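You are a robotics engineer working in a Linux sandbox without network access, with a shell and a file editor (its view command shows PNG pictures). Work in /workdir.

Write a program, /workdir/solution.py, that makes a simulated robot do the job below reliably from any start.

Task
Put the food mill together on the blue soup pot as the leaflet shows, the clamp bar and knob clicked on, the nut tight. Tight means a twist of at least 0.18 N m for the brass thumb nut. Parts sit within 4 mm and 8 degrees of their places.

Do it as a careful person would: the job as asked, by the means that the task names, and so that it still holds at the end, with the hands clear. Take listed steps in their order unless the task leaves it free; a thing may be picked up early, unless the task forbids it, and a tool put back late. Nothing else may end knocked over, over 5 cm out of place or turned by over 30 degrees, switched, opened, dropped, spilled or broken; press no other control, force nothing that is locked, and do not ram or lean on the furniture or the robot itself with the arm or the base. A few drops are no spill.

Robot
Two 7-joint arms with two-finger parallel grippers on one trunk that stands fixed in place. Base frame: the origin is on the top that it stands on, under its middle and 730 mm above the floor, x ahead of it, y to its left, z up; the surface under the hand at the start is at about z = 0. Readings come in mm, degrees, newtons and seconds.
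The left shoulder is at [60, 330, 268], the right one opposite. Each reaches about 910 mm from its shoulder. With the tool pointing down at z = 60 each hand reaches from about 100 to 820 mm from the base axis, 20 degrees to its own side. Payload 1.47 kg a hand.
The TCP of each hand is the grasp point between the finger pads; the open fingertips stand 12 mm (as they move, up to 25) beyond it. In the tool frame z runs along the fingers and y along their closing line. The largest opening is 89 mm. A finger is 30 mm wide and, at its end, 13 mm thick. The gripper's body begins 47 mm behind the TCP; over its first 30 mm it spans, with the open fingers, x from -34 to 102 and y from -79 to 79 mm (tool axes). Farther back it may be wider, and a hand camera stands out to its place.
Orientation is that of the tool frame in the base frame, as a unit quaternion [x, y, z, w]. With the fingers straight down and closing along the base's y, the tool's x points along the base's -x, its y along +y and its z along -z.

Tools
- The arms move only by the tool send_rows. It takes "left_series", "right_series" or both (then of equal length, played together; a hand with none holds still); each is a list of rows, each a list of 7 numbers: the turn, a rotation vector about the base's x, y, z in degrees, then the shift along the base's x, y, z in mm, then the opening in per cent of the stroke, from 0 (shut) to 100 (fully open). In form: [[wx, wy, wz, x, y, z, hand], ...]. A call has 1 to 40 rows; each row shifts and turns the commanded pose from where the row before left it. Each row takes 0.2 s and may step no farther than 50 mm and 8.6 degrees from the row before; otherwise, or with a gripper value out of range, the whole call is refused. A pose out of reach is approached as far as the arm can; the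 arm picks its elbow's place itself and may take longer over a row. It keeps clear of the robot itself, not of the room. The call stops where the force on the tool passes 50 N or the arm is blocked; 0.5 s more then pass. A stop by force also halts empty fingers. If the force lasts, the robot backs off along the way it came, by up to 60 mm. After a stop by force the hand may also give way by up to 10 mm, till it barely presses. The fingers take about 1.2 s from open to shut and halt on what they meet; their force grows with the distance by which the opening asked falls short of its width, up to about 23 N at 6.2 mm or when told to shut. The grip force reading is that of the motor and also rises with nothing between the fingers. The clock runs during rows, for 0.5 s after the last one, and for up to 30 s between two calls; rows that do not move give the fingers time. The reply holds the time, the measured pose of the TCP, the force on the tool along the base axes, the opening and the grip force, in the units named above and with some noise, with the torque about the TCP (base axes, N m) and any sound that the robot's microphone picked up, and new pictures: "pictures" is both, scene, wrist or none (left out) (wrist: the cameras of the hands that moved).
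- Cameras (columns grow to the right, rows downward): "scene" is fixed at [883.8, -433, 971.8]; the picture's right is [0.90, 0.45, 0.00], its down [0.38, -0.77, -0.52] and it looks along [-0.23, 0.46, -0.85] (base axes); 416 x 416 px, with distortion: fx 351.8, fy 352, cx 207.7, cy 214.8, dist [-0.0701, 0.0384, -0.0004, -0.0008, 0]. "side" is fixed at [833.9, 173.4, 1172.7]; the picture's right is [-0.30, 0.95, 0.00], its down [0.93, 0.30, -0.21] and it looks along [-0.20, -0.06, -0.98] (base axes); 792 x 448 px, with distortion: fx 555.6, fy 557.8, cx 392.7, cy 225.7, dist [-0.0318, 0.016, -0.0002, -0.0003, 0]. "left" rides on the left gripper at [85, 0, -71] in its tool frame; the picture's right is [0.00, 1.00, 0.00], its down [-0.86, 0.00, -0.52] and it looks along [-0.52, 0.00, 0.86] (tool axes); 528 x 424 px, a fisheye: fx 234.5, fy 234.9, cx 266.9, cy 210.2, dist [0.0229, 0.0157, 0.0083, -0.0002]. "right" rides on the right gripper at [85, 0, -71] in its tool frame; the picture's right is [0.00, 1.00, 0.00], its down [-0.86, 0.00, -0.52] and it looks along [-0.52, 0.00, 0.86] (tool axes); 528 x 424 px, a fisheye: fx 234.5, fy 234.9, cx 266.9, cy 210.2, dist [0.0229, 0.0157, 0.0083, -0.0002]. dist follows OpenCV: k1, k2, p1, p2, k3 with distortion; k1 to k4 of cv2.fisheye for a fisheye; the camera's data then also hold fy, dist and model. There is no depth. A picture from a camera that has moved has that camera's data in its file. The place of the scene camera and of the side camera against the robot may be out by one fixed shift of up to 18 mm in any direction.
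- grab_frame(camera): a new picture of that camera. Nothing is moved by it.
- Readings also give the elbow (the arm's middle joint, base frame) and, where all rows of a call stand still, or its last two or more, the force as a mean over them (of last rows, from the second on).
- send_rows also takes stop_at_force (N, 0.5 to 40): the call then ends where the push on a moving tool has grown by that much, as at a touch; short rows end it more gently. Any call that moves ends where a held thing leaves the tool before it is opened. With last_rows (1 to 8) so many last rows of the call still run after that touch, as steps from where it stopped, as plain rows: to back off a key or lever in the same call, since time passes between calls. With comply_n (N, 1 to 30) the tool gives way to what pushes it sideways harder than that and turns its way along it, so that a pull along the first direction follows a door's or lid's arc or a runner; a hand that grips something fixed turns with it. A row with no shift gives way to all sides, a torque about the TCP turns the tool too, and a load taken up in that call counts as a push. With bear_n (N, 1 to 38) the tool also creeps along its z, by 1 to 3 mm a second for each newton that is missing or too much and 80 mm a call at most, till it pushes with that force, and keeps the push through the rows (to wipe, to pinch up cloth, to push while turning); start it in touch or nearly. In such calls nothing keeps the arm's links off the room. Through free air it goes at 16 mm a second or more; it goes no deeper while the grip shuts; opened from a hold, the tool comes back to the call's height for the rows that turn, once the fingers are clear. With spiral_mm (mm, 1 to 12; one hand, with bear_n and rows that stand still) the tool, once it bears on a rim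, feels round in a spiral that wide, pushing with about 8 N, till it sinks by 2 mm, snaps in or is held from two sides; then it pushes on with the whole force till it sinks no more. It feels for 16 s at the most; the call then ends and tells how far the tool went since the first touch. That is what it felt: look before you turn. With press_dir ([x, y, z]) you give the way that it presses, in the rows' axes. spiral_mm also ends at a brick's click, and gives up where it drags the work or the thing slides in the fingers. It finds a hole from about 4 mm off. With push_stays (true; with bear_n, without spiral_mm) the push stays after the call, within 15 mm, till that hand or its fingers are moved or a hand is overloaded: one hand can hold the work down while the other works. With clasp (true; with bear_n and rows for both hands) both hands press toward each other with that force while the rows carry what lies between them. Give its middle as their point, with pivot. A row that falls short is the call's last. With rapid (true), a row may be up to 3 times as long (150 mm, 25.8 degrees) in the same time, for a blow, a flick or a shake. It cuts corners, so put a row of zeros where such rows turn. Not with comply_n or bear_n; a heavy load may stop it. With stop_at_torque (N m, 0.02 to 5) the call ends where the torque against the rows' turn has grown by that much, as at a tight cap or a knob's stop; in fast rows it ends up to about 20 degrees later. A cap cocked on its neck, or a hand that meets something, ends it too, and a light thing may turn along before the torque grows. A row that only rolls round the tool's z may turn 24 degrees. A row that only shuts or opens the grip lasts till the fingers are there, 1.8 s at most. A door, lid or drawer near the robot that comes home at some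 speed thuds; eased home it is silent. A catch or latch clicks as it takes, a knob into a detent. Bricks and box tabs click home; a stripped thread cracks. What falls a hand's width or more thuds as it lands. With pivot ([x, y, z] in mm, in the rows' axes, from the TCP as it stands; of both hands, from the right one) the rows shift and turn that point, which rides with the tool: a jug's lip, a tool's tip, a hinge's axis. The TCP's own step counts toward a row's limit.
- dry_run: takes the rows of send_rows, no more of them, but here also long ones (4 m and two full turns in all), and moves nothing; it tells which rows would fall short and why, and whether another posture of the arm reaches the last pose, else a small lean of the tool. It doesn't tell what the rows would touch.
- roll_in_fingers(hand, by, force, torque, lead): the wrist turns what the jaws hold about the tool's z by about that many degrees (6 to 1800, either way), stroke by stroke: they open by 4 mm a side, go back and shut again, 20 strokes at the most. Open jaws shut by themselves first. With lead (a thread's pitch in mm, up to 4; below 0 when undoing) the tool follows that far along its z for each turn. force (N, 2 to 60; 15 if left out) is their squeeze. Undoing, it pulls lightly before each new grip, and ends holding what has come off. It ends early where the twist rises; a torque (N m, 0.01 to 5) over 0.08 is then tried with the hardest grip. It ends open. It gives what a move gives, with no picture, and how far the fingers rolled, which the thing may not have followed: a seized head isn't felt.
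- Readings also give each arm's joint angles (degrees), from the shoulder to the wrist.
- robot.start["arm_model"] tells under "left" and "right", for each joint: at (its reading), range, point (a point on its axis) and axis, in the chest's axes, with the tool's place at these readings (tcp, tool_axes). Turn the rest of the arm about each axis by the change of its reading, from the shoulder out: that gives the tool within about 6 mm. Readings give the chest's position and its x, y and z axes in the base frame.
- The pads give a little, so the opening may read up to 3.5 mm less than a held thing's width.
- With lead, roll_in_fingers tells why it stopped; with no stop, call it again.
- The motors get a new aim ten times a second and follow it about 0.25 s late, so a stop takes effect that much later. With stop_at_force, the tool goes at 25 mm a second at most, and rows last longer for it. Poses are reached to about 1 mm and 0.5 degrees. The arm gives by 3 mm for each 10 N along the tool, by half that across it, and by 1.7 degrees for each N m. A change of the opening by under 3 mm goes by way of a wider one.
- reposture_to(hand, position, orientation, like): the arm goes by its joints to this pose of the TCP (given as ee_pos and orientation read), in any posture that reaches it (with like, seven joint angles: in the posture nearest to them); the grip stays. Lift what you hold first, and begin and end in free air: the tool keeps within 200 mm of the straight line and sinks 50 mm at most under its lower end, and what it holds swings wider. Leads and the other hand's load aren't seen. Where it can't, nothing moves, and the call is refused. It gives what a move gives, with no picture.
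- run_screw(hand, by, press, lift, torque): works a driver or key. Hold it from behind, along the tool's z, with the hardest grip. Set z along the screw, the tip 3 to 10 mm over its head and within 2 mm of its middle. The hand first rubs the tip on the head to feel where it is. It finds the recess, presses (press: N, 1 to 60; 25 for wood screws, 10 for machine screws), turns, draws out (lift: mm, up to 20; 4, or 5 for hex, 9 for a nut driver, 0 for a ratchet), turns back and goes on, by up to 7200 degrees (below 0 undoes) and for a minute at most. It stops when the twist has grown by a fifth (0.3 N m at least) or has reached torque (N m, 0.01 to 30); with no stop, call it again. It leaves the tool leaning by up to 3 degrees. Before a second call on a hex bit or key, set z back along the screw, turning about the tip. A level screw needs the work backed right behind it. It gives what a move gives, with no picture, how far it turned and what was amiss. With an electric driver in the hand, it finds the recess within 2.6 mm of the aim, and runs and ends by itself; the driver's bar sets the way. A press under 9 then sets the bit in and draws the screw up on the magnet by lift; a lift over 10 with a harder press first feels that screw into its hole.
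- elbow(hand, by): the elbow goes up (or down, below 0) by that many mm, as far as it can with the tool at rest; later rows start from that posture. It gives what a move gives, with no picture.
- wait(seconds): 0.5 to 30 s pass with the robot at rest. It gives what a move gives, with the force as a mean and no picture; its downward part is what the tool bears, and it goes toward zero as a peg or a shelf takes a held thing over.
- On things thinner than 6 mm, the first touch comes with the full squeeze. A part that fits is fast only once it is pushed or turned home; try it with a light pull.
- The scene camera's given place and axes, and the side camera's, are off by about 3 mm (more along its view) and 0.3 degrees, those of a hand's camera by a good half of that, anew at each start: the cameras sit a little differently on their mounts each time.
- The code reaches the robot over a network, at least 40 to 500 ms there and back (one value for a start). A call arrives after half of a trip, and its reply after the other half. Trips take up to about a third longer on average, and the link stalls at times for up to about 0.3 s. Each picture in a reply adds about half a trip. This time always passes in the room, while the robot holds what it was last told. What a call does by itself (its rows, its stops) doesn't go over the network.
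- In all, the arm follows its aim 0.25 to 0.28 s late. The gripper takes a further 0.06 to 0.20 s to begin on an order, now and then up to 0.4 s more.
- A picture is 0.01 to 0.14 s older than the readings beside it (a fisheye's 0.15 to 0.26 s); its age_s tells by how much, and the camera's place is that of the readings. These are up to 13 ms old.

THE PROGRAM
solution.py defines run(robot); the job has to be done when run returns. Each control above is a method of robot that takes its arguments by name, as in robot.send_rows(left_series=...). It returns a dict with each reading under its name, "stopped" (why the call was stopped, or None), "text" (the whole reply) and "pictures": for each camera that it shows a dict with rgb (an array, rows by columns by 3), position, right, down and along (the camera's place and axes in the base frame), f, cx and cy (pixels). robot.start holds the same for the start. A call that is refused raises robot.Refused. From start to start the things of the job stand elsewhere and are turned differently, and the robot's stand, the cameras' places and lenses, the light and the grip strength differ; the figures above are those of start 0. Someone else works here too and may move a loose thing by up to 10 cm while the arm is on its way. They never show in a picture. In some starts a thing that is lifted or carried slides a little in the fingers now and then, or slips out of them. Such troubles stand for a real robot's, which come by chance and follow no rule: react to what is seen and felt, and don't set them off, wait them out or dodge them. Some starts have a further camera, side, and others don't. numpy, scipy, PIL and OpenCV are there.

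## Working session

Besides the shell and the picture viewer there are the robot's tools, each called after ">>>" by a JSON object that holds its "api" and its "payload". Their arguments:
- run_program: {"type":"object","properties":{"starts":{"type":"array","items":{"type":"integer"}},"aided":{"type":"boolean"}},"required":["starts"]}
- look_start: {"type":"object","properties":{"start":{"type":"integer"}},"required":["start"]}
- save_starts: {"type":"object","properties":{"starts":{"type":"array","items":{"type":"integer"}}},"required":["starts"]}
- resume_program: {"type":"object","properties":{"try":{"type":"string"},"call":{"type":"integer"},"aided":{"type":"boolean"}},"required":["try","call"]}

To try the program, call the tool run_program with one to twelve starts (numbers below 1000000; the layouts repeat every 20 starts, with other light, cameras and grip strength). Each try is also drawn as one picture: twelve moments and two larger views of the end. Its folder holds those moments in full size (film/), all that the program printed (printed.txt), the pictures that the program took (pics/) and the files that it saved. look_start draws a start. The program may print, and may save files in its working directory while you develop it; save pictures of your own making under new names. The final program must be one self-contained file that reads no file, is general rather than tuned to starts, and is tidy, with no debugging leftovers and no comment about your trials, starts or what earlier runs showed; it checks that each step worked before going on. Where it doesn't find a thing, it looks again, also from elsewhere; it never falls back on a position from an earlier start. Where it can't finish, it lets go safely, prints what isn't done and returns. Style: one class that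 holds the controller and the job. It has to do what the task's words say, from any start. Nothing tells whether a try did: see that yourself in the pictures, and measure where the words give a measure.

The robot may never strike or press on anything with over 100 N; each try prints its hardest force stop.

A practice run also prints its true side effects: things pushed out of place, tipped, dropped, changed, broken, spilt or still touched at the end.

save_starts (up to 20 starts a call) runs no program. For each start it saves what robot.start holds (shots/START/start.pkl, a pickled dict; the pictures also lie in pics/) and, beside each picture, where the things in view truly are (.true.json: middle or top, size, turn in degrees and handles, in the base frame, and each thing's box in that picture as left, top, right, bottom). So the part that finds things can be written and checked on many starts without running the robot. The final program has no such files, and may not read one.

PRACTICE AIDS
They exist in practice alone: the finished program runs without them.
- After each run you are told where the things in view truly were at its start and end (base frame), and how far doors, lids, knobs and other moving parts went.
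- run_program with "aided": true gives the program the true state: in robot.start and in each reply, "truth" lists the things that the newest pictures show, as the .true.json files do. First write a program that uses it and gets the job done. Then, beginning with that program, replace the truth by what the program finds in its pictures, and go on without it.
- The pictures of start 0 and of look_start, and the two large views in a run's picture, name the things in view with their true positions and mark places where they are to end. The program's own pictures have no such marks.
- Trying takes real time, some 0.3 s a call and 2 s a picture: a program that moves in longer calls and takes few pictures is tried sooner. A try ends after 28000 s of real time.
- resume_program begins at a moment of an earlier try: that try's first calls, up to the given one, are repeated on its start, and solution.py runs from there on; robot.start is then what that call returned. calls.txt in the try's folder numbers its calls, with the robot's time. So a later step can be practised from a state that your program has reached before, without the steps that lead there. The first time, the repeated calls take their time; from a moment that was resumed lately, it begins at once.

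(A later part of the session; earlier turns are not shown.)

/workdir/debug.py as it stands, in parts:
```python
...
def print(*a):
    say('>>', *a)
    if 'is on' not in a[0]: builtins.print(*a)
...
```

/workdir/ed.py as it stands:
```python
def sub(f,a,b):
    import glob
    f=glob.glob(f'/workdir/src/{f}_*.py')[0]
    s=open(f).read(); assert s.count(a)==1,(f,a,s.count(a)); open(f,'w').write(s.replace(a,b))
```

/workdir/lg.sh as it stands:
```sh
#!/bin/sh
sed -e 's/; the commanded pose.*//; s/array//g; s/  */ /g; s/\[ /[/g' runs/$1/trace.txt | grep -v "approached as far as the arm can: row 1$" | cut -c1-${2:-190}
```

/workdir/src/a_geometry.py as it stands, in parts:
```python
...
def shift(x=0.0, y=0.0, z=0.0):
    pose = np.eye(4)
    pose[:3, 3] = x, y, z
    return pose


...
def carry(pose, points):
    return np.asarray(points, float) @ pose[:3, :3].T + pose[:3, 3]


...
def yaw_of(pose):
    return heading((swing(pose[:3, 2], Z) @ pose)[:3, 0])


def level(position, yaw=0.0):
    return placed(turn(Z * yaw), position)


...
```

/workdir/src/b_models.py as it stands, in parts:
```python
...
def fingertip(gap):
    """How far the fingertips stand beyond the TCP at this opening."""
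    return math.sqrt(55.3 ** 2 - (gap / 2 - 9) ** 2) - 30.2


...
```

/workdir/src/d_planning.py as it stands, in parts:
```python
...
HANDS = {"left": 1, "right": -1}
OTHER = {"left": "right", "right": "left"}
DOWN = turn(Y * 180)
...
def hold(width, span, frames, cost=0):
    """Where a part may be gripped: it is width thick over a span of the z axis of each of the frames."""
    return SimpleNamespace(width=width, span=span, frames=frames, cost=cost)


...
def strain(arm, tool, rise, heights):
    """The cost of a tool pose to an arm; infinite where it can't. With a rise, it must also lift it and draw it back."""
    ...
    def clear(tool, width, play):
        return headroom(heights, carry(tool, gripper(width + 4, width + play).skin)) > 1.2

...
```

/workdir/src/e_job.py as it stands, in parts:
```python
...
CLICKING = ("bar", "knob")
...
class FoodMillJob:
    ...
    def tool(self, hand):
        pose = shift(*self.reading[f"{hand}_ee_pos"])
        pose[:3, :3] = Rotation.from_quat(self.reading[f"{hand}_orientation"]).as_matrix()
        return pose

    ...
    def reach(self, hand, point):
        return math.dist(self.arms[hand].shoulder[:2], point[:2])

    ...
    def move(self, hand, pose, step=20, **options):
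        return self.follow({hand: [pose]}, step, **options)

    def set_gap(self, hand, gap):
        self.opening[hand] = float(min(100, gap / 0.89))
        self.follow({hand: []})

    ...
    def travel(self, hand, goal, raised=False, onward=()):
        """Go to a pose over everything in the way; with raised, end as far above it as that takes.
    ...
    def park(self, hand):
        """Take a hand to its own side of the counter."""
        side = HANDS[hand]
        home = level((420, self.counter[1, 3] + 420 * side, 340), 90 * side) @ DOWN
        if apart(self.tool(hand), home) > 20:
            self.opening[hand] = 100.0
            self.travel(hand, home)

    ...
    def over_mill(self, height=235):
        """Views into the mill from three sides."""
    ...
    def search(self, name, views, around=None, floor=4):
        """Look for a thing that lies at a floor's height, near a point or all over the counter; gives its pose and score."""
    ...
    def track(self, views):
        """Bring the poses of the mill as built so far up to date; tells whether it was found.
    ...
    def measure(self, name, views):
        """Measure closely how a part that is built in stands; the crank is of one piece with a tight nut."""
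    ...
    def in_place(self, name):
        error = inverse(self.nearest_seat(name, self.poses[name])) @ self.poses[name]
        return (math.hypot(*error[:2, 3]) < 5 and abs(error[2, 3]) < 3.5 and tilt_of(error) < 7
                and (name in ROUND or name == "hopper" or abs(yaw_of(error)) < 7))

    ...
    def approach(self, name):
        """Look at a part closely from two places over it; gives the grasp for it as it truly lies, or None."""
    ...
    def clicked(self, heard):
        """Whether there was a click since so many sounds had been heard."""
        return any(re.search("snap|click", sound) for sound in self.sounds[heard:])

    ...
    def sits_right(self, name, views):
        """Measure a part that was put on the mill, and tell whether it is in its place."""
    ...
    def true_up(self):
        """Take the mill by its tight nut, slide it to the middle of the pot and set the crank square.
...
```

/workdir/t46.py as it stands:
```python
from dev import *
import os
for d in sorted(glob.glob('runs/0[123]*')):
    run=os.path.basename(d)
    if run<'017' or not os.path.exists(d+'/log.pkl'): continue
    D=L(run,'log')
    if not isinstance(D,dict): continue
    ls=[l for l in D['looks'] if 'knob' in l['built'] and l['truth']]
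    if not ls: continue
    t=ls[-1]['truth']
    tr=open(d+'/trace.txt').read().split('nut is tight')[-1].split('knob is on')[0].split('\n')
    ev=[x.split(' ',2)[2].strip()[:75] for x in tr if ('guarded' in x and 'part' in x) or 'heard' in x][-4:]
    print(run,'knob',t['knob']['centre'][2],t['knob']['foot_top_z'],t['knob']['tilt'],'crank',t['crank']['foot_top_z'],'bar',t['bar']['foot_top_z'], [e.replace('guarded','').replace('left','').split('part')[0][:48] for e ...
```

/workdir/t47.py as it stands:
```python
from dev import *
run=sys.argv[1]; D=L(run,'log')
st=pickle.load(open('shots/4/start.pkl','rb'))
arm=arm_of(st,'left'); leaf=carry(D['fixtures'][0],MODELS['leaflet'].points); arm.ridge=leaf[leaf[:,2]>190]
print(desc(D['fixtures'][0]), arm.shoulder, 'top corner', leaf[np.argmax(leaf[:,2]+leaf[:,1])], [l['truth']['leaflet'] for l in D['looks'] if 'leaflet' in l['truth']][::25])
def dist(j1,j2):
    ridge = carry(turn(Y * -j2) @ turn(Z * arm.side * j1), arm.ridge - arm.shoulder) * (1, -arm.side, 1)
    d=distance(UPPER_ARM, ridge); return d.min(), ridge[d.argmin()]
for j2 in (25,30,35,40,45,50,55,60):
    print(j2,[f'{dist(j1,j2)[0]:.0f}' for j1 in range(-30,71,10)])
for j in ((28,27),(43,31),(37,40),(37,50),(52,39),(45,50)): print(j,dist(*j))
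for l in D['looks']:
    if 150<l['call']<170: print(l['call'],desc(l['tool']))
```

```bash
cd /workdir; ls runs | tail -20; ./lg.sh 031_start20 220 | sed -n '/nut is tight/,$p'; python t46.py
```

```text
023_start15
023_start16
023_start17
024_start12
024_start16
024_start17
024_start6
025_start13
025_start17
026_start13
027_start14
028_start15
029_start17
030_start14
030_start6
031_start20
031_start21
031_start23
031_start24
031_start29
944s #398 >> The nut is tight.
961s #407 search knob 0.77 [601. -240.5 8.5] y-0.0 t0.0 [err [-0. 0.5 -0.6] y142 t0]
961s #407 APPROACH knob right final=True cost 4.0 w25.6 gap 41.6 grip [-0. -0. 29.5] pitch 0 goalyaw 45 j [32 26 -25 108 14 49 71]
973s #414 grip True moved(tool) [-0. -0.3 0. ] [0.2 0.2 0.3] [0.72, 0.73, 0.71, 0.71] gap 26.2 [err [0.1 0.1 -0.8] y142 t0]
973s #414 pick_up True gap 26.2
984s #420 grip True moved(tool) [-0.8 -0.4 -3.6] [0.8 -1.9 0.2] [0.69, 0.17, 0.27, 0.69] gap 26.2 [err [0.2 0. -1.3] y149 t3]
984s #420 track True [0.55] [0. 0. 0.] [err [-0.6 -0.7 -0.6] y-173 t0]
984s #420 measure crank True [0.51, 0.3, 0.27] [462.2 177.3 164.2] y-96.8 t0.1 [err [-0.4 0.2 -0.9] y-97 t0]
992s #424 guarded False left [0.6 -0.3 4.5] F [-0.8, -0.8, 0.5] part [455.5 115.4 169.8] y44.7 t0.1
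992s #424 lower True [455.5 115.4 169.8] y44.7 t0.1 aim [454.9 115.7 169.3] y45.0 t0.1
994s #425 guarded False left [0.3 0.3 10.1] F [0.2, -1.5, 1.2] part [455.9 115.9 169.9] y44.8 t0.5
996s #426 ! heard: snap
996s #426 guarded True left [0.5 -0.2 9.6] F [-1.8, -2.8, 12.3] part [456.4 115.9 169.5] y44.8 t0.8
998s #427 ! heard: pop
1005s #432 track True [0.53] [0. 0. 0.] [err [-0.6 -0.7 -0.6] y-173 t0]
1005s #432 SITS knob True [0.75, 0.75] [456. 116.4 170.3] y45.0 t0.5 off [1.2 0.7 1. ] [err [-0.1 0.5 -0.8] y149 t0]
1005s #432 >> The knob is on.
1015s #438 steer right 3 [56. -21. -28. 120. -10. 79. -27.] -> [28. -18. -5. 120. -2. 78. -34.]
1036s #451 track True [0.48] [0. 0. 0.] [err [-0.6 -0.7 -0.6] y-173 t0]
1036s #451 measure bar True [0.69] [461.9 177.1 131. ] y176.1 t0.2 [err [-0.1 0.1 -0.8] y176 t0]
1036s #451 measure crank True [0.55, 0.55, 0.54] [462.2 177.6 165.7] y-96.2 t0.1 [err [-0.1 0.5 0.5] y-96 t0]
1036s #451 measure knob True [0.78] [455.9 116.8 171.4] y-96.2 t0.1 [err [-0.1 0.8 0.4] y149 t0]
1036s #451 blade -99.5 [err [0.2 -0.4 0.3] y-101 t0]
1036s #451 INSPECT [-3.6 0. -0. ] 3.8 true [-3. 0.] nut [-3. 0.] [-4.0, -101.0, -96.0]
1077s #475 track True [0.5] [0. 0. 0.] [err [-0.6 -0.7 -0.6] y-173 t0]
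1077s #475 measure bar True [0.7] [458.5 177.2 131.1] y176.2 t0.3 [err [-0.5 0.1 -0.8] y176 t0]
1077s #475 measure crank True [0.56, 0.55, 0.56] [457.7 177.9 165.5] y-90.8 t0.1 [err [0.3 0.6 0.4] y-91 t0]
1077s #475 measure knob True [0.78] [457.1 116.7 171.3] y-90.7 t0.1 [err [0.2 0.7 0.3] y154 t0]
1077s #475 blade -96.1 [err [-0.3 -0.1 0.3] y-96 t0]
1077s #475 INSPECT [-0.4 -0. -0. ] -0.5 true [0. 0.] nut [1. 0.] [-4.0, -96.0, -91.0]
1077s #475 NUT end p-96 c-p+5 n-p-143 nz187.0 cz180.0 ct0 pt0 h-4.0
1077s #475 >> The food mill is put together.
1088s #480 END ['pot', 'hopper', 'disc', 'paddle', 'spring', 'bar', 'crank', 'nut', 'knob'] cpu 214 elbow-wall 330 j1 -20.7 steps 23
018_start1 knob 189.0 [170.0, 208.0] 0 crank [165.0, 195.0] bar [131.0, 162.0] [' False  [ 0.  -0.5 28.2] F [0.5, 1.1, 0.2] ', ' False  [ 0.5  0.9 28.1] F [0.3, 0.0, 0.9] ', '! heard: snap', ' False  [ 0.4 -0.6  2.9] F [0.6, 1.0, -1.5] ']
018_start18 knob 189.0 [170.0, 208.0] 0 crank [165.0, 195.0] bar [131.0, 162.0] [' True  [1.7 1.8 3.5] F [0.4, 0.3, 2.7] ', '! heard: snap', ' False  [-0.5  0.1  9.1] F [0.8, 0.1, 0.9] ']
018_start5 knob 189.0 [170.0, 208.0] 0 crank [165.0, 195.0] bar [131.0, 162.0] ['! heard: snap', ' False  [ 0.2 -0.7  4.2] F [-0.4, -0.5, 0.1] ']
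019_start10 knob 189.0 [170.0, 208.0] 0 crank [165.0, 195.0] bar [131.0, 162.0] ['! heard: snap', ' False  [-0.3  0.4  4.3] F [-0.1, -0.5, 0.6] ']
019_start6 knob 189.0 [170.0, 208.0] 0 crank [165.0, 195.0] bar [131.0, 162.0] [' False  [-0.1 -0.7 29.4] F [-0.4, -0.3, 0.6] ', ' False  [ 0.5 -0.2 29.1] F [-0.5, -0.5, -0.5] ', '! heard: snap', ' False  [0.3 0.6 4.5] F [-0.6, 0.6, 1.7] ']
019_start7 knob 189.0 [170.0, 208.0] 0 crank [165.0, 195.0] bar [131.0, 162.0] ['! heard: snap', ' False  [-0.4  0.3  5.2] F [-0.4, 0.6, -1.8] ']
022_start19 knob 189.0 [170.0, 208.0] 0 crank [165.0, 195.0] bar [131.0, 162.0] ['! heard: snap', ' False  [-0.2  0.3  3.1] F [0.2, -0.6, 0.5] ']
022_start2 knob 189.0 [170.0, 208.0] 0 crank [165.0, 195.0] bar [131.0, 162.0] ['! heard: snap', ' False  [-0.1  0.2  3.7] F [-0.7, -0.1, 0.8] ']
022_start6 knob 189.0 [170.0, 208.0] 0 crank [165.0, 195.0] bar [131.0, 162.0] [' False  [ 0.2  0.  29.1] F [-0.4, 0.4, 1.4] ', ' False  [-0.2 -0.2 29. ] F [0.4, -0.3, 0.7] ', '! heard: snap', ' False  [ 0.1 -0.4  4. ] F [0.1, -0.2, 0.9] ']
022_start7 knob 189.0 [170.0, 208.0] 0 crank [165.0, 195.0] bar [131.0, 162.0] ['! heard: snap', ' False  [ 1.1 -0.1  2.8] F [0.1, -0.9, -0.1] ']
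023_start11 knob 189.0 [170.0, 208.0] 0 crank [165.0, 195.0] bar [131.0, 162.0] ['! heard: snap', ' False  [-0.1 -0.1  3.8] F [-1.1, 0.6, 0.3] ']
023_start12 knob 189.0 [170.0, 208.0] 0 crank [165.0, 195.0] bar [131.0, 162.0] ['! heard: snap', ' False  [-0.4  0.4  4.3] F [-0.6, -0.7, -1.2] ']
023_start13 knob 189.0 [170.0, 208.0] 0 crank [165.0, 195.0] bar [131.0, 162.0] ['! heard: snap', ' False  [ 0.2 -0.4  8.9] F [-0.3, -0.8, 0.9] ']
023_start14 knob 189.0 [170.0, 208.0] 0 crank [165.0, 195.0] bar [131.0, 162.0] ['! heard: snap', ' False  [ 0.8 -0.3  3.6] F [-0.5, -0.6, 0.4] ']
023_start15 knob 189.0 [170.0, 208.0] 0 crank [165.0, 195.0] bar [131.0, 162.0] ['! heard: snap', ' False  [ 0.6 -0.2  4.1] F [0.1, 0.6, 0.4] ']
023_start17 knob 189.0 [170.0, 208.0] 0 crank [165.0, 195.0] bar [131.0, 162.0] ['! heard: snap', ' False  [0.4 0.  3.7] F [-0.2, 0.5, 0.3] ']
024_start12 knob 189.0 [170.0, 208.0] 0 crank [165.0, 195.0] bar [131.0, 162.0] ['! heard: snap', ' False  [ 1.  -0.6  3.9] F [-0.2, 1.1, 0.1] ']
024_start16 knob 189.0 [170.0, 208.0] 0 crank [165.0, 195.0] bar [131.0, 162.0] [' False  [ 0.1  0.5 30.5] F [-0.8, -0.4, -0.2] ', ' False  [-0.3  0.1 30.4] F [0.2, -0.5, 1.0] ', '! heard: snap', ' False  [-0.6  0.6  5.3] F [0.7, 1.3, -1.2] ']
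024_start17 knob 189.0 [169.0, 208.0] 0 crank [165.0, 195.0] bar [131.0, 162.0] ['! heard: snap', ' False  [1.  0.2 3.8] F [0.5, 0.3, 0.0] ']
024_start6 knob 189.0 [170.0, 208.0] 0 crank [165.0, 195.0] bar [131.0, 162.0] [' False  [ 0.3  0.6 30.7] F [0.2, -0.4, 0.3] ', ' False  [-0.2 -0.4 30.8] F [-0.9, 0.3, 0.0] ', '! heard: snap', ' False  [ 0.2 -1.1  5.9] F [0.3, -1.2, 0.5] ']
030_start14 knob 189.0 [170.0, 208.0] 0 crank [165.0, 195.0] bar [131.0, 162.0] [' False  [-0.4  0.8 26.2] F [0.1, 0.0, -0.4] ', '! heard: snap', ' False  [ 0.  -0.2  3.4] F [0.5, 0.0, 0.2] ']
030_start6 knob 189.0 [170.0, 208.0] 0 crank [165.0, 195.0] bar [131.0, 162.0] [' False  [ 0.8 -0.5 10. ] F [0.0, 0.6, 0.7] ', '! heard: snap', ' False  [0.3 0.3 4.4] F [0.4, 0.0, 0.5] ']
031_start20 knob 190.0 [171.0, 209.0] 0 crank [165.0, 195.0] bar [131.0, 162.0] [' False  [ 0.3  0.3 10.1] F [0.2, -1.5, 1.2] ', '! heard: snap', ' True  [ 0.5 -0.2  9.6] F [-1.8, -2.8, 12.3] ', '! heard: pop']
031_start21 knob 189.0 [170.0, 208.0] 0 crank [165.0, 195.0] bar [131.0, 162.0] [' False  [ 0.5  0.4 26.9] F [-0.1, 0.2, -0.2] ', ' False  [ 0.4 -0.3 28.2] F [-0.8, 0.7, 0.8] ', '! heard: snap', ' False  [-0.5  0.1  3.4] F [-0.2, 0.8, 1.5] ']
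031_start23 knob 189.0 [170.0, 208.0] 0 crank [165.0, 195.0] bar [131.0, 162.0] ['! heard: snap', ' False  [-0.7  0.8  3.9] F [-1.2, 0.5, -0.2] ']
031_start24 knob 189.0 [170.0, 208.0] 0 crank [165.0, 195.0] bar [131.0, 162.0] ['! heard: snap', ' False  [-0.4 -0.1  4. ] F [0.3, 0.1, -0.6] ']
031_start29 knob 189.0 [170.0, 208.0] 0 crank [165.0, 195.0] bar [131.0, 162.0] ['! heard: snap', ' False  [ 0.1 -0.1  3.7] F [1.5, 0.8, 0.1] ']
```

```bash
cd /workdir; cat runs/031_start20/printed.txt | tail -30; grep -h "heard" runs/0[23]*/trace.txt | sed 's/.*heard/heard/' | sort | uniq -c; ./lg.sh 031_start24 260 | grep -n -B6 -A8 "leant" | head -80
```

```text
The nut is tight.
The food mill is put together.
      1 heard: pop
     49 heard: snap
      1 heard: thud
50-304s #141 track True [0.4] [0. 0. 0.] [err [0.4 -0.8 -0.7] y-61 t0]
51-304s #141 SITS spring True [0.5, 0.46] [514.7 -76.9 106.8] y-165.0 t3.2 off [-1.8 -0.5 -0.2] [err [-0.8 0.7 -2.3] y31 t0]
52-304s #141 >> The spring is on.
53-321s #152 steer left 3 [28. 27. -21. 101. 11. 55. -79.] -> [43. 31. -39. 100. 23. 57. -86.]
54-324s #154 search bar 0.77 [693.9 246. 2.6] y100.4 t3.4 [err [-0.2 1.2 -2.3] y-80 t3]
55-324s #154 APPROACH bar left final=True cost 13.0 w26.6 gap 42.6 grip [-0. 0. 33.4] pitch 0 goalyaw -165 j [37 40 -36 94 30 48 -92]
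56:332s #157 ! the left upper arm leant on something, up to 4 N
57:334s #158 ! the left upper arm leant on something, up to 10 N
58:335s #159 ! the left upper arm leant on something, up to 10 N
59:337s #160 ! the left upper arm leant on something, up to 10 N
60-337s #161 grip True moved(tool) [0.7 -0.4 1.9] [-0.3 0.5 0. ] [0.8, 0.79, 0.79, 0.79] gap 26.3 [err [-0.3 0.9 -1.5] y-80 t3]
61-337s #161 pick_up True gap 26.3
62-344s #165 steer left 3 [52. 39. -45. 91. 28. 63. -50.] -> [33. 32. -21. 92. 10. 59. -39.]
63-352s #170 grip True moved(tool) [0.2 0.3 -0. ] [-0.9 0.4 0.1] [0.8, 0.78, 0.8, 0.79] gap 26.3 [err [-0. -0.8 -1.9] y15 t1]
64-352s #170 track True [0.46] [0. 0. 0.] [err [0.4 -0.8 -0.7] y-61 t0]
65-352s #170 blade -75.5 [err [-0.5 -0.3 0.2] y-75 t0]
66-352s #170 measure paddle True [0.11, 0.13, 0.1] [516.3 -76.6 75.9] y-75.5 t0.4 [err [-0.5 -0.3 0.2] y-75 t0]
67-367s #180 ! heard: snap
```

```bash
cd /workdir; cat > e17.py <<'EOF'
from ed import sub
sub('e','''CLICKING = ("bar", "knob")
''','''PRESS_SPOTS = {"bar": ((38, 0, 15.6), (-38, 0, 15.6)), "knob": ((0, 0, 38),)}
''')
sub('e','''        self.sounds = []
''','''        self.catches = 0
''')
sub('e','''        """Keep a reply's readings and sounds; tells whether the call ran to its end."""
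        self.reading = reply
        self.sounds += re.findall(r"heard: (.*)", reply["text"])
''','''        """Keep a reply's readings, and count the catches heard to snap in or pop out; tells whether the call ran to its end."""
        self.reading = reply
        heard = " ".join(re.findall(r"heard: (.*)", reply["text"]))
        self.catches += len(re.findall("snap|click", heard)) - heard.count("pop")
''')
sub('e','''    def clicked(self, heard):
        """Whether there was a click since so many sounds had been heard."""
        return any(re.search("snap|click", sound) for sound in self.sounds[heard:])

    def fit_on(self):
        """Put the load on the mill; tells whether it went home."""
        hand, clicks, heard = self.load.hand, self.load.name in CLICKING, len(self.sounds)
''','''    def press(self, hand, catches):
        """Push down, harder each time, until so many catches hold."""
        for force in (8, 15, 22):
            if self.catches < catches:
                self.move(hand, shift(z=-6 - force) @ self.tool(hand), 1.5, stop_at_force=force)

    def fit_on(self):
        """Put the load on the mill; tells whether it went home."""
        hand, clicks, catches = self.load.hand, self.load.name in PRESS_SPOTS, self.catches + 1
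''')
sub('e','''            for force in (8, 15, 25) if down and clicks else ():
                if not self.clicked(heard):
                    self.move(hand, shift(z=-10) @ self.tool(hand), 1.5, stop_at_force=force)
            if self.clicked(heard) if clicks else down:
''','''            if down and clicks:
                self.press(hand, catches)
            if self.catches >= catches if clicks else down:
''')
sub('e','''        if name not in CLICKING and self.in_place(name) and self.sits_right(name, self.over_mill()):
            return True
        plan = self.approach(name)
''','''        if self.in_place(name) and self.sits_right(name, self.over_mill()):
            return True
        plan, catches = self.approach(name), self.catches
''')
sub('e','''(self.sits_right(name, views) or name in CLICKING)
''','''(self.sits_right(name, views) or self.catches > catches)

    def secure(self):
        """Press the bar or the knob home with shut fingertips while a catch of theirs doesn't hold."""
        names = [name for name in self.built if name in PRESS_SPOTS]
        for name, spot in 2 * [(name, spot) for name in names[::-1] for spot in PRESS_SPOTS[name]]:
            if self.catches < len(names):
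                views = self.over_mill()
                self.track(views)
                self.measure(name, views)
                hand, touch = self.from_above(carry(self.poses[name], spot) + Z * fingertip(0), yaw_of(self.poses[name]))
                self.set_gap(hand, 0)
                self.travel(hand, shift(z=25) @ touch)
                self.move(hand, shift(z=-4) @ touch, 4, stop_at_force=3)
                self.press(hand, len(names))
                self.move(hand, shift(z=50) @ touch, 12)
        if self.catches < len(names):
            raise RuntimeError(f"the {' or the '.join(names)} won't click home")
''')
sub('e','''    # ---- the cameras
''','''    def from_above(self, point, yaw):
        """The hand and the pose that best come straight down to a point, closing across a yaw; the other hand makes way."""
        heights = self.heights()
        hand, pose = min(((hand, level(point, yaw + half) @ DOWN) for hand in HANDS for half in (0, 180)),
                         key=lambda way: min(strain(self.arms[way[0]], way[1], 0, heights), 50) + self.reach(way[0], point) / 100)
        self.park(OTHER[hand])
        return hand, pose

    # ---- the cameras
''')
sub('e','''            over, heights = carry(self.poses["nut"], Z * 28), self.heights()
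            hand, grasp = min(((hand, level(over, yaw_of(self.poses["crank"]) + half) @ DOWN) for hand in HANDS for half in (0, 180)),
                              key=lambda way: min(strain(self.arms[way[0]], way[1], 0, heights), 50) + self.reach(way[0], over) / 100)
            self.park(OTHER[hand])
''','''            hand, grasp = self.from_above(carry(self.poses["nut"], Z * 28), yaw_of(self.poses["crank"]))
''')
sub('e','''goal = level((*self.poses["pot"][:2, 3], over[2]), ''','''goal = level((*self.poses["pot"][:2, 3], grasp[2, 3]), ''')
sub('e','''            self.failed_grasps.clear()
            print(f"The {name} is on.")
''','''            self.failed_grasps.clear()
            self.secure()
            print(f"The {name} is on.")
''')
sub('e','''        self.true_up()

''','''        self.true_up()
        self.secure()

''')
EOF
cp -r src old/src_031; python e17.py; grep -n "CLICKING\|sounds" src/*.py debug.py dev.py; python t47.py 031_start24; cat exp11.py | head -60
```

```text
[298.22  55.49   2.55] yaw 13.8 tilt 29.4 [ 60.1 330.1 267.9] top corner [103.56 224.82 265.53] [{'name': 'leaflet', 'centre': [205.0, 33.0, 133.0], 'size': [420.0, 193.0, 265.0], 'yaw': 104.0, 'tilt': 0, 'foot_top_z': [0.0, 265.0]}, {'name': 'leaflet', 'centre': [205.0, 33.0, 133.0], 'size': [420.0, 193.0, 265.0], 'yaw': 104.0, 'tilt': 0, 'foot_top_z': [0.0, 265.0]}, {'name': 'leaflet', 'centre': [205.0, 33.0, 133.0], 'size': [420.0, 193.0, 265.0], 'yaw': 104.0, 'tilt': 0, 'foot_top_z': [0.0, 265.0]}, {'name': 'leaflet', 'centre': [205.0, 33.0, 133.0], 'size': [420.0, 193.0, 265.0], 'yaw': 104.0, 'tilt': 0, 'foot_top_z': [0.0, 265.0]}]
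25 ['13', '14', '11', '12', '26', '41', '53', '63', '69', '73', '74']
30 ['13', '14', '11', '10', '24', '38', '49', '59', '65', '69', '70']
35 ['13', '14', '11', '9', '21', '34', '45', '54', '60', '64', '65']
40 ['13', '14', '11', '7', '18', '30', '41', '49', '55', '58', '59']
45 ['13', '14', '11', '6', '15', '26', '36', '43', '48', '52', '52']
50 ['13', '14', '11', '5', '11', '21', '30', '37', '42', '44', '45']
55 ['13', '14', '11', '5', '7', '16', '24', '30', '34', '37', '37']
60 ['13', '14', '11', '5', '3', '10', '17', '23', '26', '29', '29']
(28, 27) (np.float64(49.30509632210952), array([79.31, 72.55, 37.75]))
(43, 31) (np.float64(60.01042966145269), array([90.01, 47.36, 51.32]))
(37, 40) (np.float64(46.647941220329656), array([76.65, 57.92, 61.22]))
(37, 50) (np.float64(34.853002331658786), array([64.85, 57.92, 73.6 ]))
(52, 39) (np.float64(56.75878852983146), array([86.76, 30.57, 67.2 ]))
(45, 50) (np.float64(39.42140458341083), array([69.42, 43.71, 79.04]))
154 [684.6 246.9  88.9] yaw -109.3 tilt 172.3
161 [692.8 245.   63.9] yaw 84.8 tilt 176.4
168 [502.6  -9.8 243. ] yaw -157.4 tilt 178.8

def rel():
    t = LOG.truth
    if not t: return ''
    return f"p{t['paddle']['yaw']:.0f} c-p{wrap(t['crank']['yaw']-t['paddle']['yaw']):+.0f} n-p{wrap(t['nut']['yaw']-t['paddle']['yaw']):+.0f} nz{t['nut']['centre'][2]} cz{t['crank']['centre'][2]} ct{t['crank']['tilt']} pt{t['paddle']['tilt']} h{t['hopper']['yaw']}"
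_tn = FoodMillJob.turn_nut
def tn(s, hand, grasp, by):
    say('NUT before', rel()); return _tn(s, hand, grasp, by)
FoodMillJob.turn_nut = tn
wrapm('screw_down', lambda s, r, plan: say('NUT done', r, rel()))
wrapm('true_up', lambda s, r: say('NUT end', rel()))
```

```bash
cd /workdir; cat dev.py; ls shots; ls runs/031_start24 runs/031_start24/film; grep -l "leant" runs/*/trace.txt runs/*/printed.txt; grep -h "leant" runs/*/trace.txt | cut -c1-120 | head -40
```

```text
import glob,pickle,json,sys,time
import numpy as np
np.set_printoptions(precision=2,suppress=True,linewidth=170)
for _f in sorted(glob.glob('/workdir/src/*.py')): exec(compile(open(_f).read(),_f,'exec'))
def L(run,n): return pickle.load(open(f'/workdir/runs/{run}/{n}.pkl','rb'))
def campose(p):
    T=np.eye(4); M=np.array([p['right'],p['down'],p['along']]).T; u,_,vt=np.linalg.svd(M); T[:3,:3]=u@vt; T[:3,3]=p['position']; return T
def sheet(ims,cols,out='/workdir/v/a.png'):
    ims=[np.clip(i,0,255).astype(np.uint8) for i in ims]
    ims=[np.repeat(i[...,None],3,2) if i.ndim==2 else i for i in ims]
    while len(ims)%cols: ims.append(np.zeros_like(ims[0]))
    cv2.imwrite(out,np.vstack([np.hstack(ims[i:i+cols]) for i in range(0,len(ims),cols)])[...,::-1])
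def overlay(view,items,n=400,others=(),pad=8,label=None,dots=True):
    px=[]
    for m,pose in items:
        p,_=visible_edges(m,carry(inverse(pose),view.camera[:3,3])); p=carry(pose,p)
        px.append(project(view,p[in_sight(view,p,others)]))
    allp=px[0] if len(px[0]) else project(view,carry(items[0][1],items[0][0].skin))
    lo,hi=allp.min(0),allp.max(0); c=(lo+hi)/2; h=(hi-lo).max()/2+pad; s=n/(2*h)
    M=np.array([[s,0,-(c[0]-h)*s],[0,s,-(c[1]-h)*s]])
    im=np.clip(cv2.warpAffine(view.rgb,M,(n,n),flags=cv2.INTER_CUBIC),0,255).astype(np.uint8)
    for q,col in zip(px,[(0,255,0),(0,255,255),(255,0,255)]*5):
        for u in (q-(c-h))*s if dots else []: cv2.circle(im,(int(u[0]*16),int(u[1]*16)),14,col,-1,cv2.LINE_AA,4)
    if label: cv2.putText(im,label,(4,16),0,0.5,(255,255,0),1)
    return im
def desc(T): return f"{T[:3,3]} yaw {yaw_of(T):.1f} tilt {tilt_of(T):.1f}"
def nominal():
    M=np.eye(4); a=math.radians(31.125)
    M[:3,:3]=np.array([[0,1,0],[-math.cos(a),0,-math.sin(a)],[-math.sin(a),0,math.cos(a)]]).T; M[:3,3]=[85.15,0,-70.25]; return M
def pert(M,x): return placed(turn(x[3:6])@M,M[:3,3]+x[:3])
def joint(views,setup,x,sig,reaches=(8,4,2,2)):
    """setup(x)-> list of (model,pose,view index,camera pose). generic GN"""
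    x=np.array(x,float); x0=x.copy(); prior=np.diag(1/np.square(sig))
    for reach in reaches:
        base=setup(x); alt=[setup(x+0.01*e) for e in np.eye(len(x))]; F=[]
        for k,(m,T,i,C) in enumerate(base):
            views[i].camera=C; e=edge_evidence(m,T,views[i],reach,())
            if not e: continue
            rel=inverse(C)@T@shift(*m.middle); D=[]
            for a in alt:
                d=inverse(rel)@inverse(a[k][3])@a[k][1]@shift(*m.middle); D.append(np.r_[d[:3,3],rotation_of(d)]/0.01)
            F.append((e[0]@np.array(D).T,*e[1:]))
        J,pl,st,sh=(np.concatenate(i) for i in zip(*F)); ch=np.zeros(len(x))
        for w in np.geomspace(reach/2,max(reach/5,.6),8):
            be=st*np.exp(-.5*((pl-(J@ch)[:,None])/w)**2); ma=be.sum(1)+1e-9
            W=J.T*(sh*ma/(ma+.25))/(6*w*w+2); ch=np.linalg.solve(W@J+prior,W@((be*pl).sum(1)/ma)-prior@(x-x0))
        x+=ch
    sc=(st*np.exp(-.5*((pl-(J@ch)[:,None])/.8)**2)).max(1)@sh/sh.sum()
    return x,sc,np.sqrt(np.diag(np.linalg.inv(W@J+prior)))
def hough(views,T,rr,zz,res=0.25,arc=(0,360),per=False):
    rs=np.arange(*rr,res); zs=np.arange(*zz,res)[::-1]; ang=np.radians(np.linspace(*arc,72,endpoint=False)); out=[]
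    R_,Z_=np.meshgrid(rs,zs)
    for v in views:
        acc=np.zeros(R_.shape)
        for a in ang:
            P=np.stack([R_*np.cos(a),R_*np.sin(a),Z_],-1); u=project(v,carry(T,P)); t=unit(project(v,carry(T,P+.1*np.array([-np.sin(a),np.cos(a),0])))-u)
            gx,gy=(sample(s,u) for s in v.slopes); g=np.linalg.norm(-gx*t[...,1:]+gy*t[...,:1],axis=-1); gt=np.linalg.norm(gx*t[...,:1]+gy*t[...,1:],axis=-1)
            acc+=np.clip(np.minimum(g,.12)-gt,0,None)
        out.append(acc/len(ang))
    im=np.mean(out,0); return im,rs,zs
def showh(im,rs,zs,s=8,step=5):
    k=s*(rs[1]-rs[0]); o=cv2.applyColorMap(np.clip(cv2.resize(im,None,fx=k,fy=k,interpolation=cv2.INTER_CUBIC)/im.max()*255,0,255).astype(np.uint8),cv2.COLORMAP_INFERNO)[...,::-1].copy()
    for r in range(int(np.ceil(rs[0]/step))*step,int(rs[-1])+1,step): cv2.putText(o,str(r),(int((r-rs[0])*s),10),0,.35,(0,255,0)); o[::3,int((r-rs[0])*s)]=90
    for z in range(int(np.ceil(zs[-1]/step))*step,int(zs[0])+1,step): cv2.putText(o,str(z),(0,int((zs[0]-z)*s)),0,.35,(0,255,0)); o[int((zs[0]-z)*s),::3]=90
    return o
def peaks(im,rs,zs,n=8):
    m=(im==cv2.dilate(im,np.ones((7,7)))); i,j=np.nonzero(m); o=np.argsort(-im[i,j])[:n]
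    return [(round(rs[j[k]],2),round(zs[i[k]],2),round(im[i[k],j[k]],3)) for k in o]
from scipy.spatial import cKDTree
def alledges(m,eye): return np.vstack([m.points]+[lathe_edges(b,eye,m.step)[0] for b in m.lathes])
def joint(views,setup,x,sig,reaches=(8,4,2,2),others=()):
    x=np.array(x,float); x0=x.copy(); prior=np.diag(1/np.square(sig))
    for reach in reaches:
        base=setup(x); alt=[setup(x+0.05*e) for e in np.eye(len(x))]; F=[]
        for k,(m,T,i,C) in enumerate(base):
            v=views[i]; v.camera=C; e=edge_evidence(m,T,v,reach,others)
            if not e: continue
            eye=carry(inverse(T),C[:3,3]); P,_=visible_edges(m,eye); P=P[in_sight(v,carry(T,P),others)]
            rel=inverse(C)@T; D=[]
            for a in alt:
                m2=a[k][0]; Q=P
                if m2 is not m:
                    A=alledges(m2,eye); Q=A[cKDTree(A).query(P)[1]]
                    Q=np.where(np.linalg.norm(Q-P,axis=1,keepdims=True)>0.3,P,Q)
                D.append(((carry(inverse(rel)@inverse(a[k][3])@a[k][1],Q)-P)*e[0][:,:3]).sum(1)/0.05)
            F.append((np.array(D).T,*e[1:]))
        J,pl,st,sh=(np.concatenate(i) for i in zip(*F)); ch=np.zeros(len(x))
        for w in np.geomspace(reach/2,max(reach/5,.6),8):
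            be=st*np.exp(-.5*((pl-(J@ch)[:,None])/w)**2); ma=be.sum(1)+1e-9
            W=J.T*(sh*ma/(ma+.25))/(6*w*w+2); ch=np.linalg.solve(W@J+prior,W@((be*pl).sum(1)/ma)-prior@(x-x0))
        x+=ch
    sc=(st*np.exp(-.5*((pl-(J@ch)[:,None])/.8)**2)).max(1)@sh/sh.sum()
    return x,sc,np.sqrt(np.diag(np.linalg.inv(W@J+prior)))
import functools
def cached(f):
    g=functools.lru_cache(None)(lambda t:f(*t)); return lambda x:g(tuple(np.round(x,5)))
class Fake:
    Refused=KeyError
    def __init__(s,n): s.start=pickle.load(open(f'/workdir/shots/{n%20}/start.pkl','rb'))
def survey(s):
    P=pickle.load(open(glob.glob(f'/workdir/runs/01[01]_start{s}/survey.pkl')[0],'rb'))
    if s in(2,18): P=P[:6]
    J=FoodMillJob(Fake(s)); shots=[(p['hand'],p,p['tool'],p['gap']) for p in P]; J.calibrate(shots); V=[J.view_of(*x) for x in shots]
    T={}
    for p in P:
        for t in p['truth']: T[{'arm':'crank'}.get(t['name'].split()[-1],t['name'].split()[-1])+(('L' if t['centre'][1]>100 else 'R') if 'board' in t['name'] else '')]=t
    return J,V,T
def logviews(run,pred):
    D=L(run,'log'); out=[]
    for l in D['looks']:
        if pred(l):
            p=dict(l['pic'],rgb=cv2.imdecode(l['png'],1)); v=add_colours(make_view(p,l['tool'],D['mounts'][l['hand']],l['gap']),D['chromas'][l['hand']]); v.l=l; out.append(v)
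    return D,out
def restore(run,call):
    D=L(run,'log'); l=[x for x in D['looks'] if x['call']<=call][-1]
    J=FoodMillJob(Fake(int(run.split('start')[1]))); J.counter=D['counter']; J.mounts=D['mounts']; J.chromas=D['chromas']
    J.fixtures=[(MODELS[n],p) for n,p in zip(('leaflet','board','board','fittings'),D['fixtures'])]
    J.poses=dict(l['poses']); J.built=list(l['built']); J.l=l; J.D=D; tools=dict(l['tools']); J.tool=lambda h:tools[h]; J.tools=tools; J.aims=dict(tools)
    return J
def setup(J):
    J.wall=J.counter[1,3]+585; lf=carry(J.fixtures[0][1],MODELS['leaflet'].points)
    for a in J.arms.values(): a.ridge=lf[lf[:,2]>190]
_restore=restore
def restore(run,call):
    J=_restore(run,call); setup(J); return J
0
1
10
11
12
13
14
15
16
17
18
19
2
3
4
5
6
7
8
9
runs/031_start24:
calls.txt
film
film.png
log.pkl
pics
printed.txt
solution.py
trace.txt

runs/031_start24/film:
00_0s.png
01_52s.png
02_93s.png
03_125s.png
04_160s.png
05_203s.png
06_257s.png
07_319s.png
08_396s.png
09_519s.png
10_790s.png
11_971s.png
runs/017_start4/trace.txt
runs/018_start1/trace.txt
runs/018_start2/trace.txt
runs/019_start2/trace.txt
runs/019_start6/trace.txt
runs/019_start7/trace.txt
runs/022_start2/trace.txt
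runs/022_start6/trace.txt
runs/024_start12/trace.txt
runs/024_start6/trace.txt
runs/031_start24/trace.txt
runs/002_start0/printed.txt
runs/009_start8/printed.txt
runs/012_start4/printed.txt
337s #221    ! the left upper arm leant on something, up to 9 N
338s #222    ! the left upper arm leant on something, up to 12 N
340s #223    ! the left upper arm leant on something, up to 12 N
341s #224    ! the left upper arm leant on something, up to 11 N
568s #351    ! the left upper arm leant on something, up to 7 N
721s #389    ! the left upper arm leant on something, up to 23 N
916s #440    ! the right wrist leant on something, up to 21 N
916s #441    ! the right wrist leant on something, up to 17 N
918s #442    ! the right wrist leant on something, up to 16 N
374s #212    ! the right upper arm leant on something, up to 46 N
377s #213    ! the right upper arm leant on something, up to 36 N
379s #215    ! the right upper arm leant on something, up to 43 N
381s #216    ! the right upper arm leant on something, up to 37 N
436s #243    ! the right upper arm leant on something, up to 6 N
438s #244    ! the right upper arm leant on something, up to 5 N
439s #245    ! the right upper arm leant on something, up to 5 N
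853s #435    ! the right upper arm leant on something, up to 42 N
931s #450    ! the right upper arm leant on something, up to 25 N
934s #452    ! the right upper arm leant on something, up to 9 N
936s #453    ! the right upper arm leant on something, up to 6 N
1032s #465    ! the right upper arm leant on something, up to 29 N
1036s #467    ! the right upper arm leant on something, up to 37 N
1038s #468    ! the right upper arm leant on something, up to 27 N
290s #172    ! the left upper arm leant on something, up to 49 N
292s #173    ! the left upper arm leant on something, up to 37 N
294s #174    ! the left upper arm leant on something, up to 55 N
296s #175    ! the left upper arm leant on something, up to 28 N
360s #202    ! the left upper arm leant on something, up to 5 N
362s #204    ! the left upper arm leant on something, up to 9 N
363s #205    ! the left upper arm leant on something, up to 9 N
365s #206    ! the left upper arm leant on something, up to 9 N
370s #208    ! the left upper arm leant on something, up to 5 N
538s #269    ! the right upper arm leant on something, up to 5 N
540s #270    ! the right upper arm leant on something, up to 8 N
541s #271    ! the right upper arm leant on something, up to 10 N
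542s #272    ! the right upper arm leant on something, up to 9 N
580s #274    ! the right upper arm leant on something, up to 37 N
582s #275    ! the right upper arm leant on something, up to 36 N
584s #276    ! the right upper arm leant on something, up to 25 N
715s #295    ! the right upper arm leant on something, up to 18 N
```

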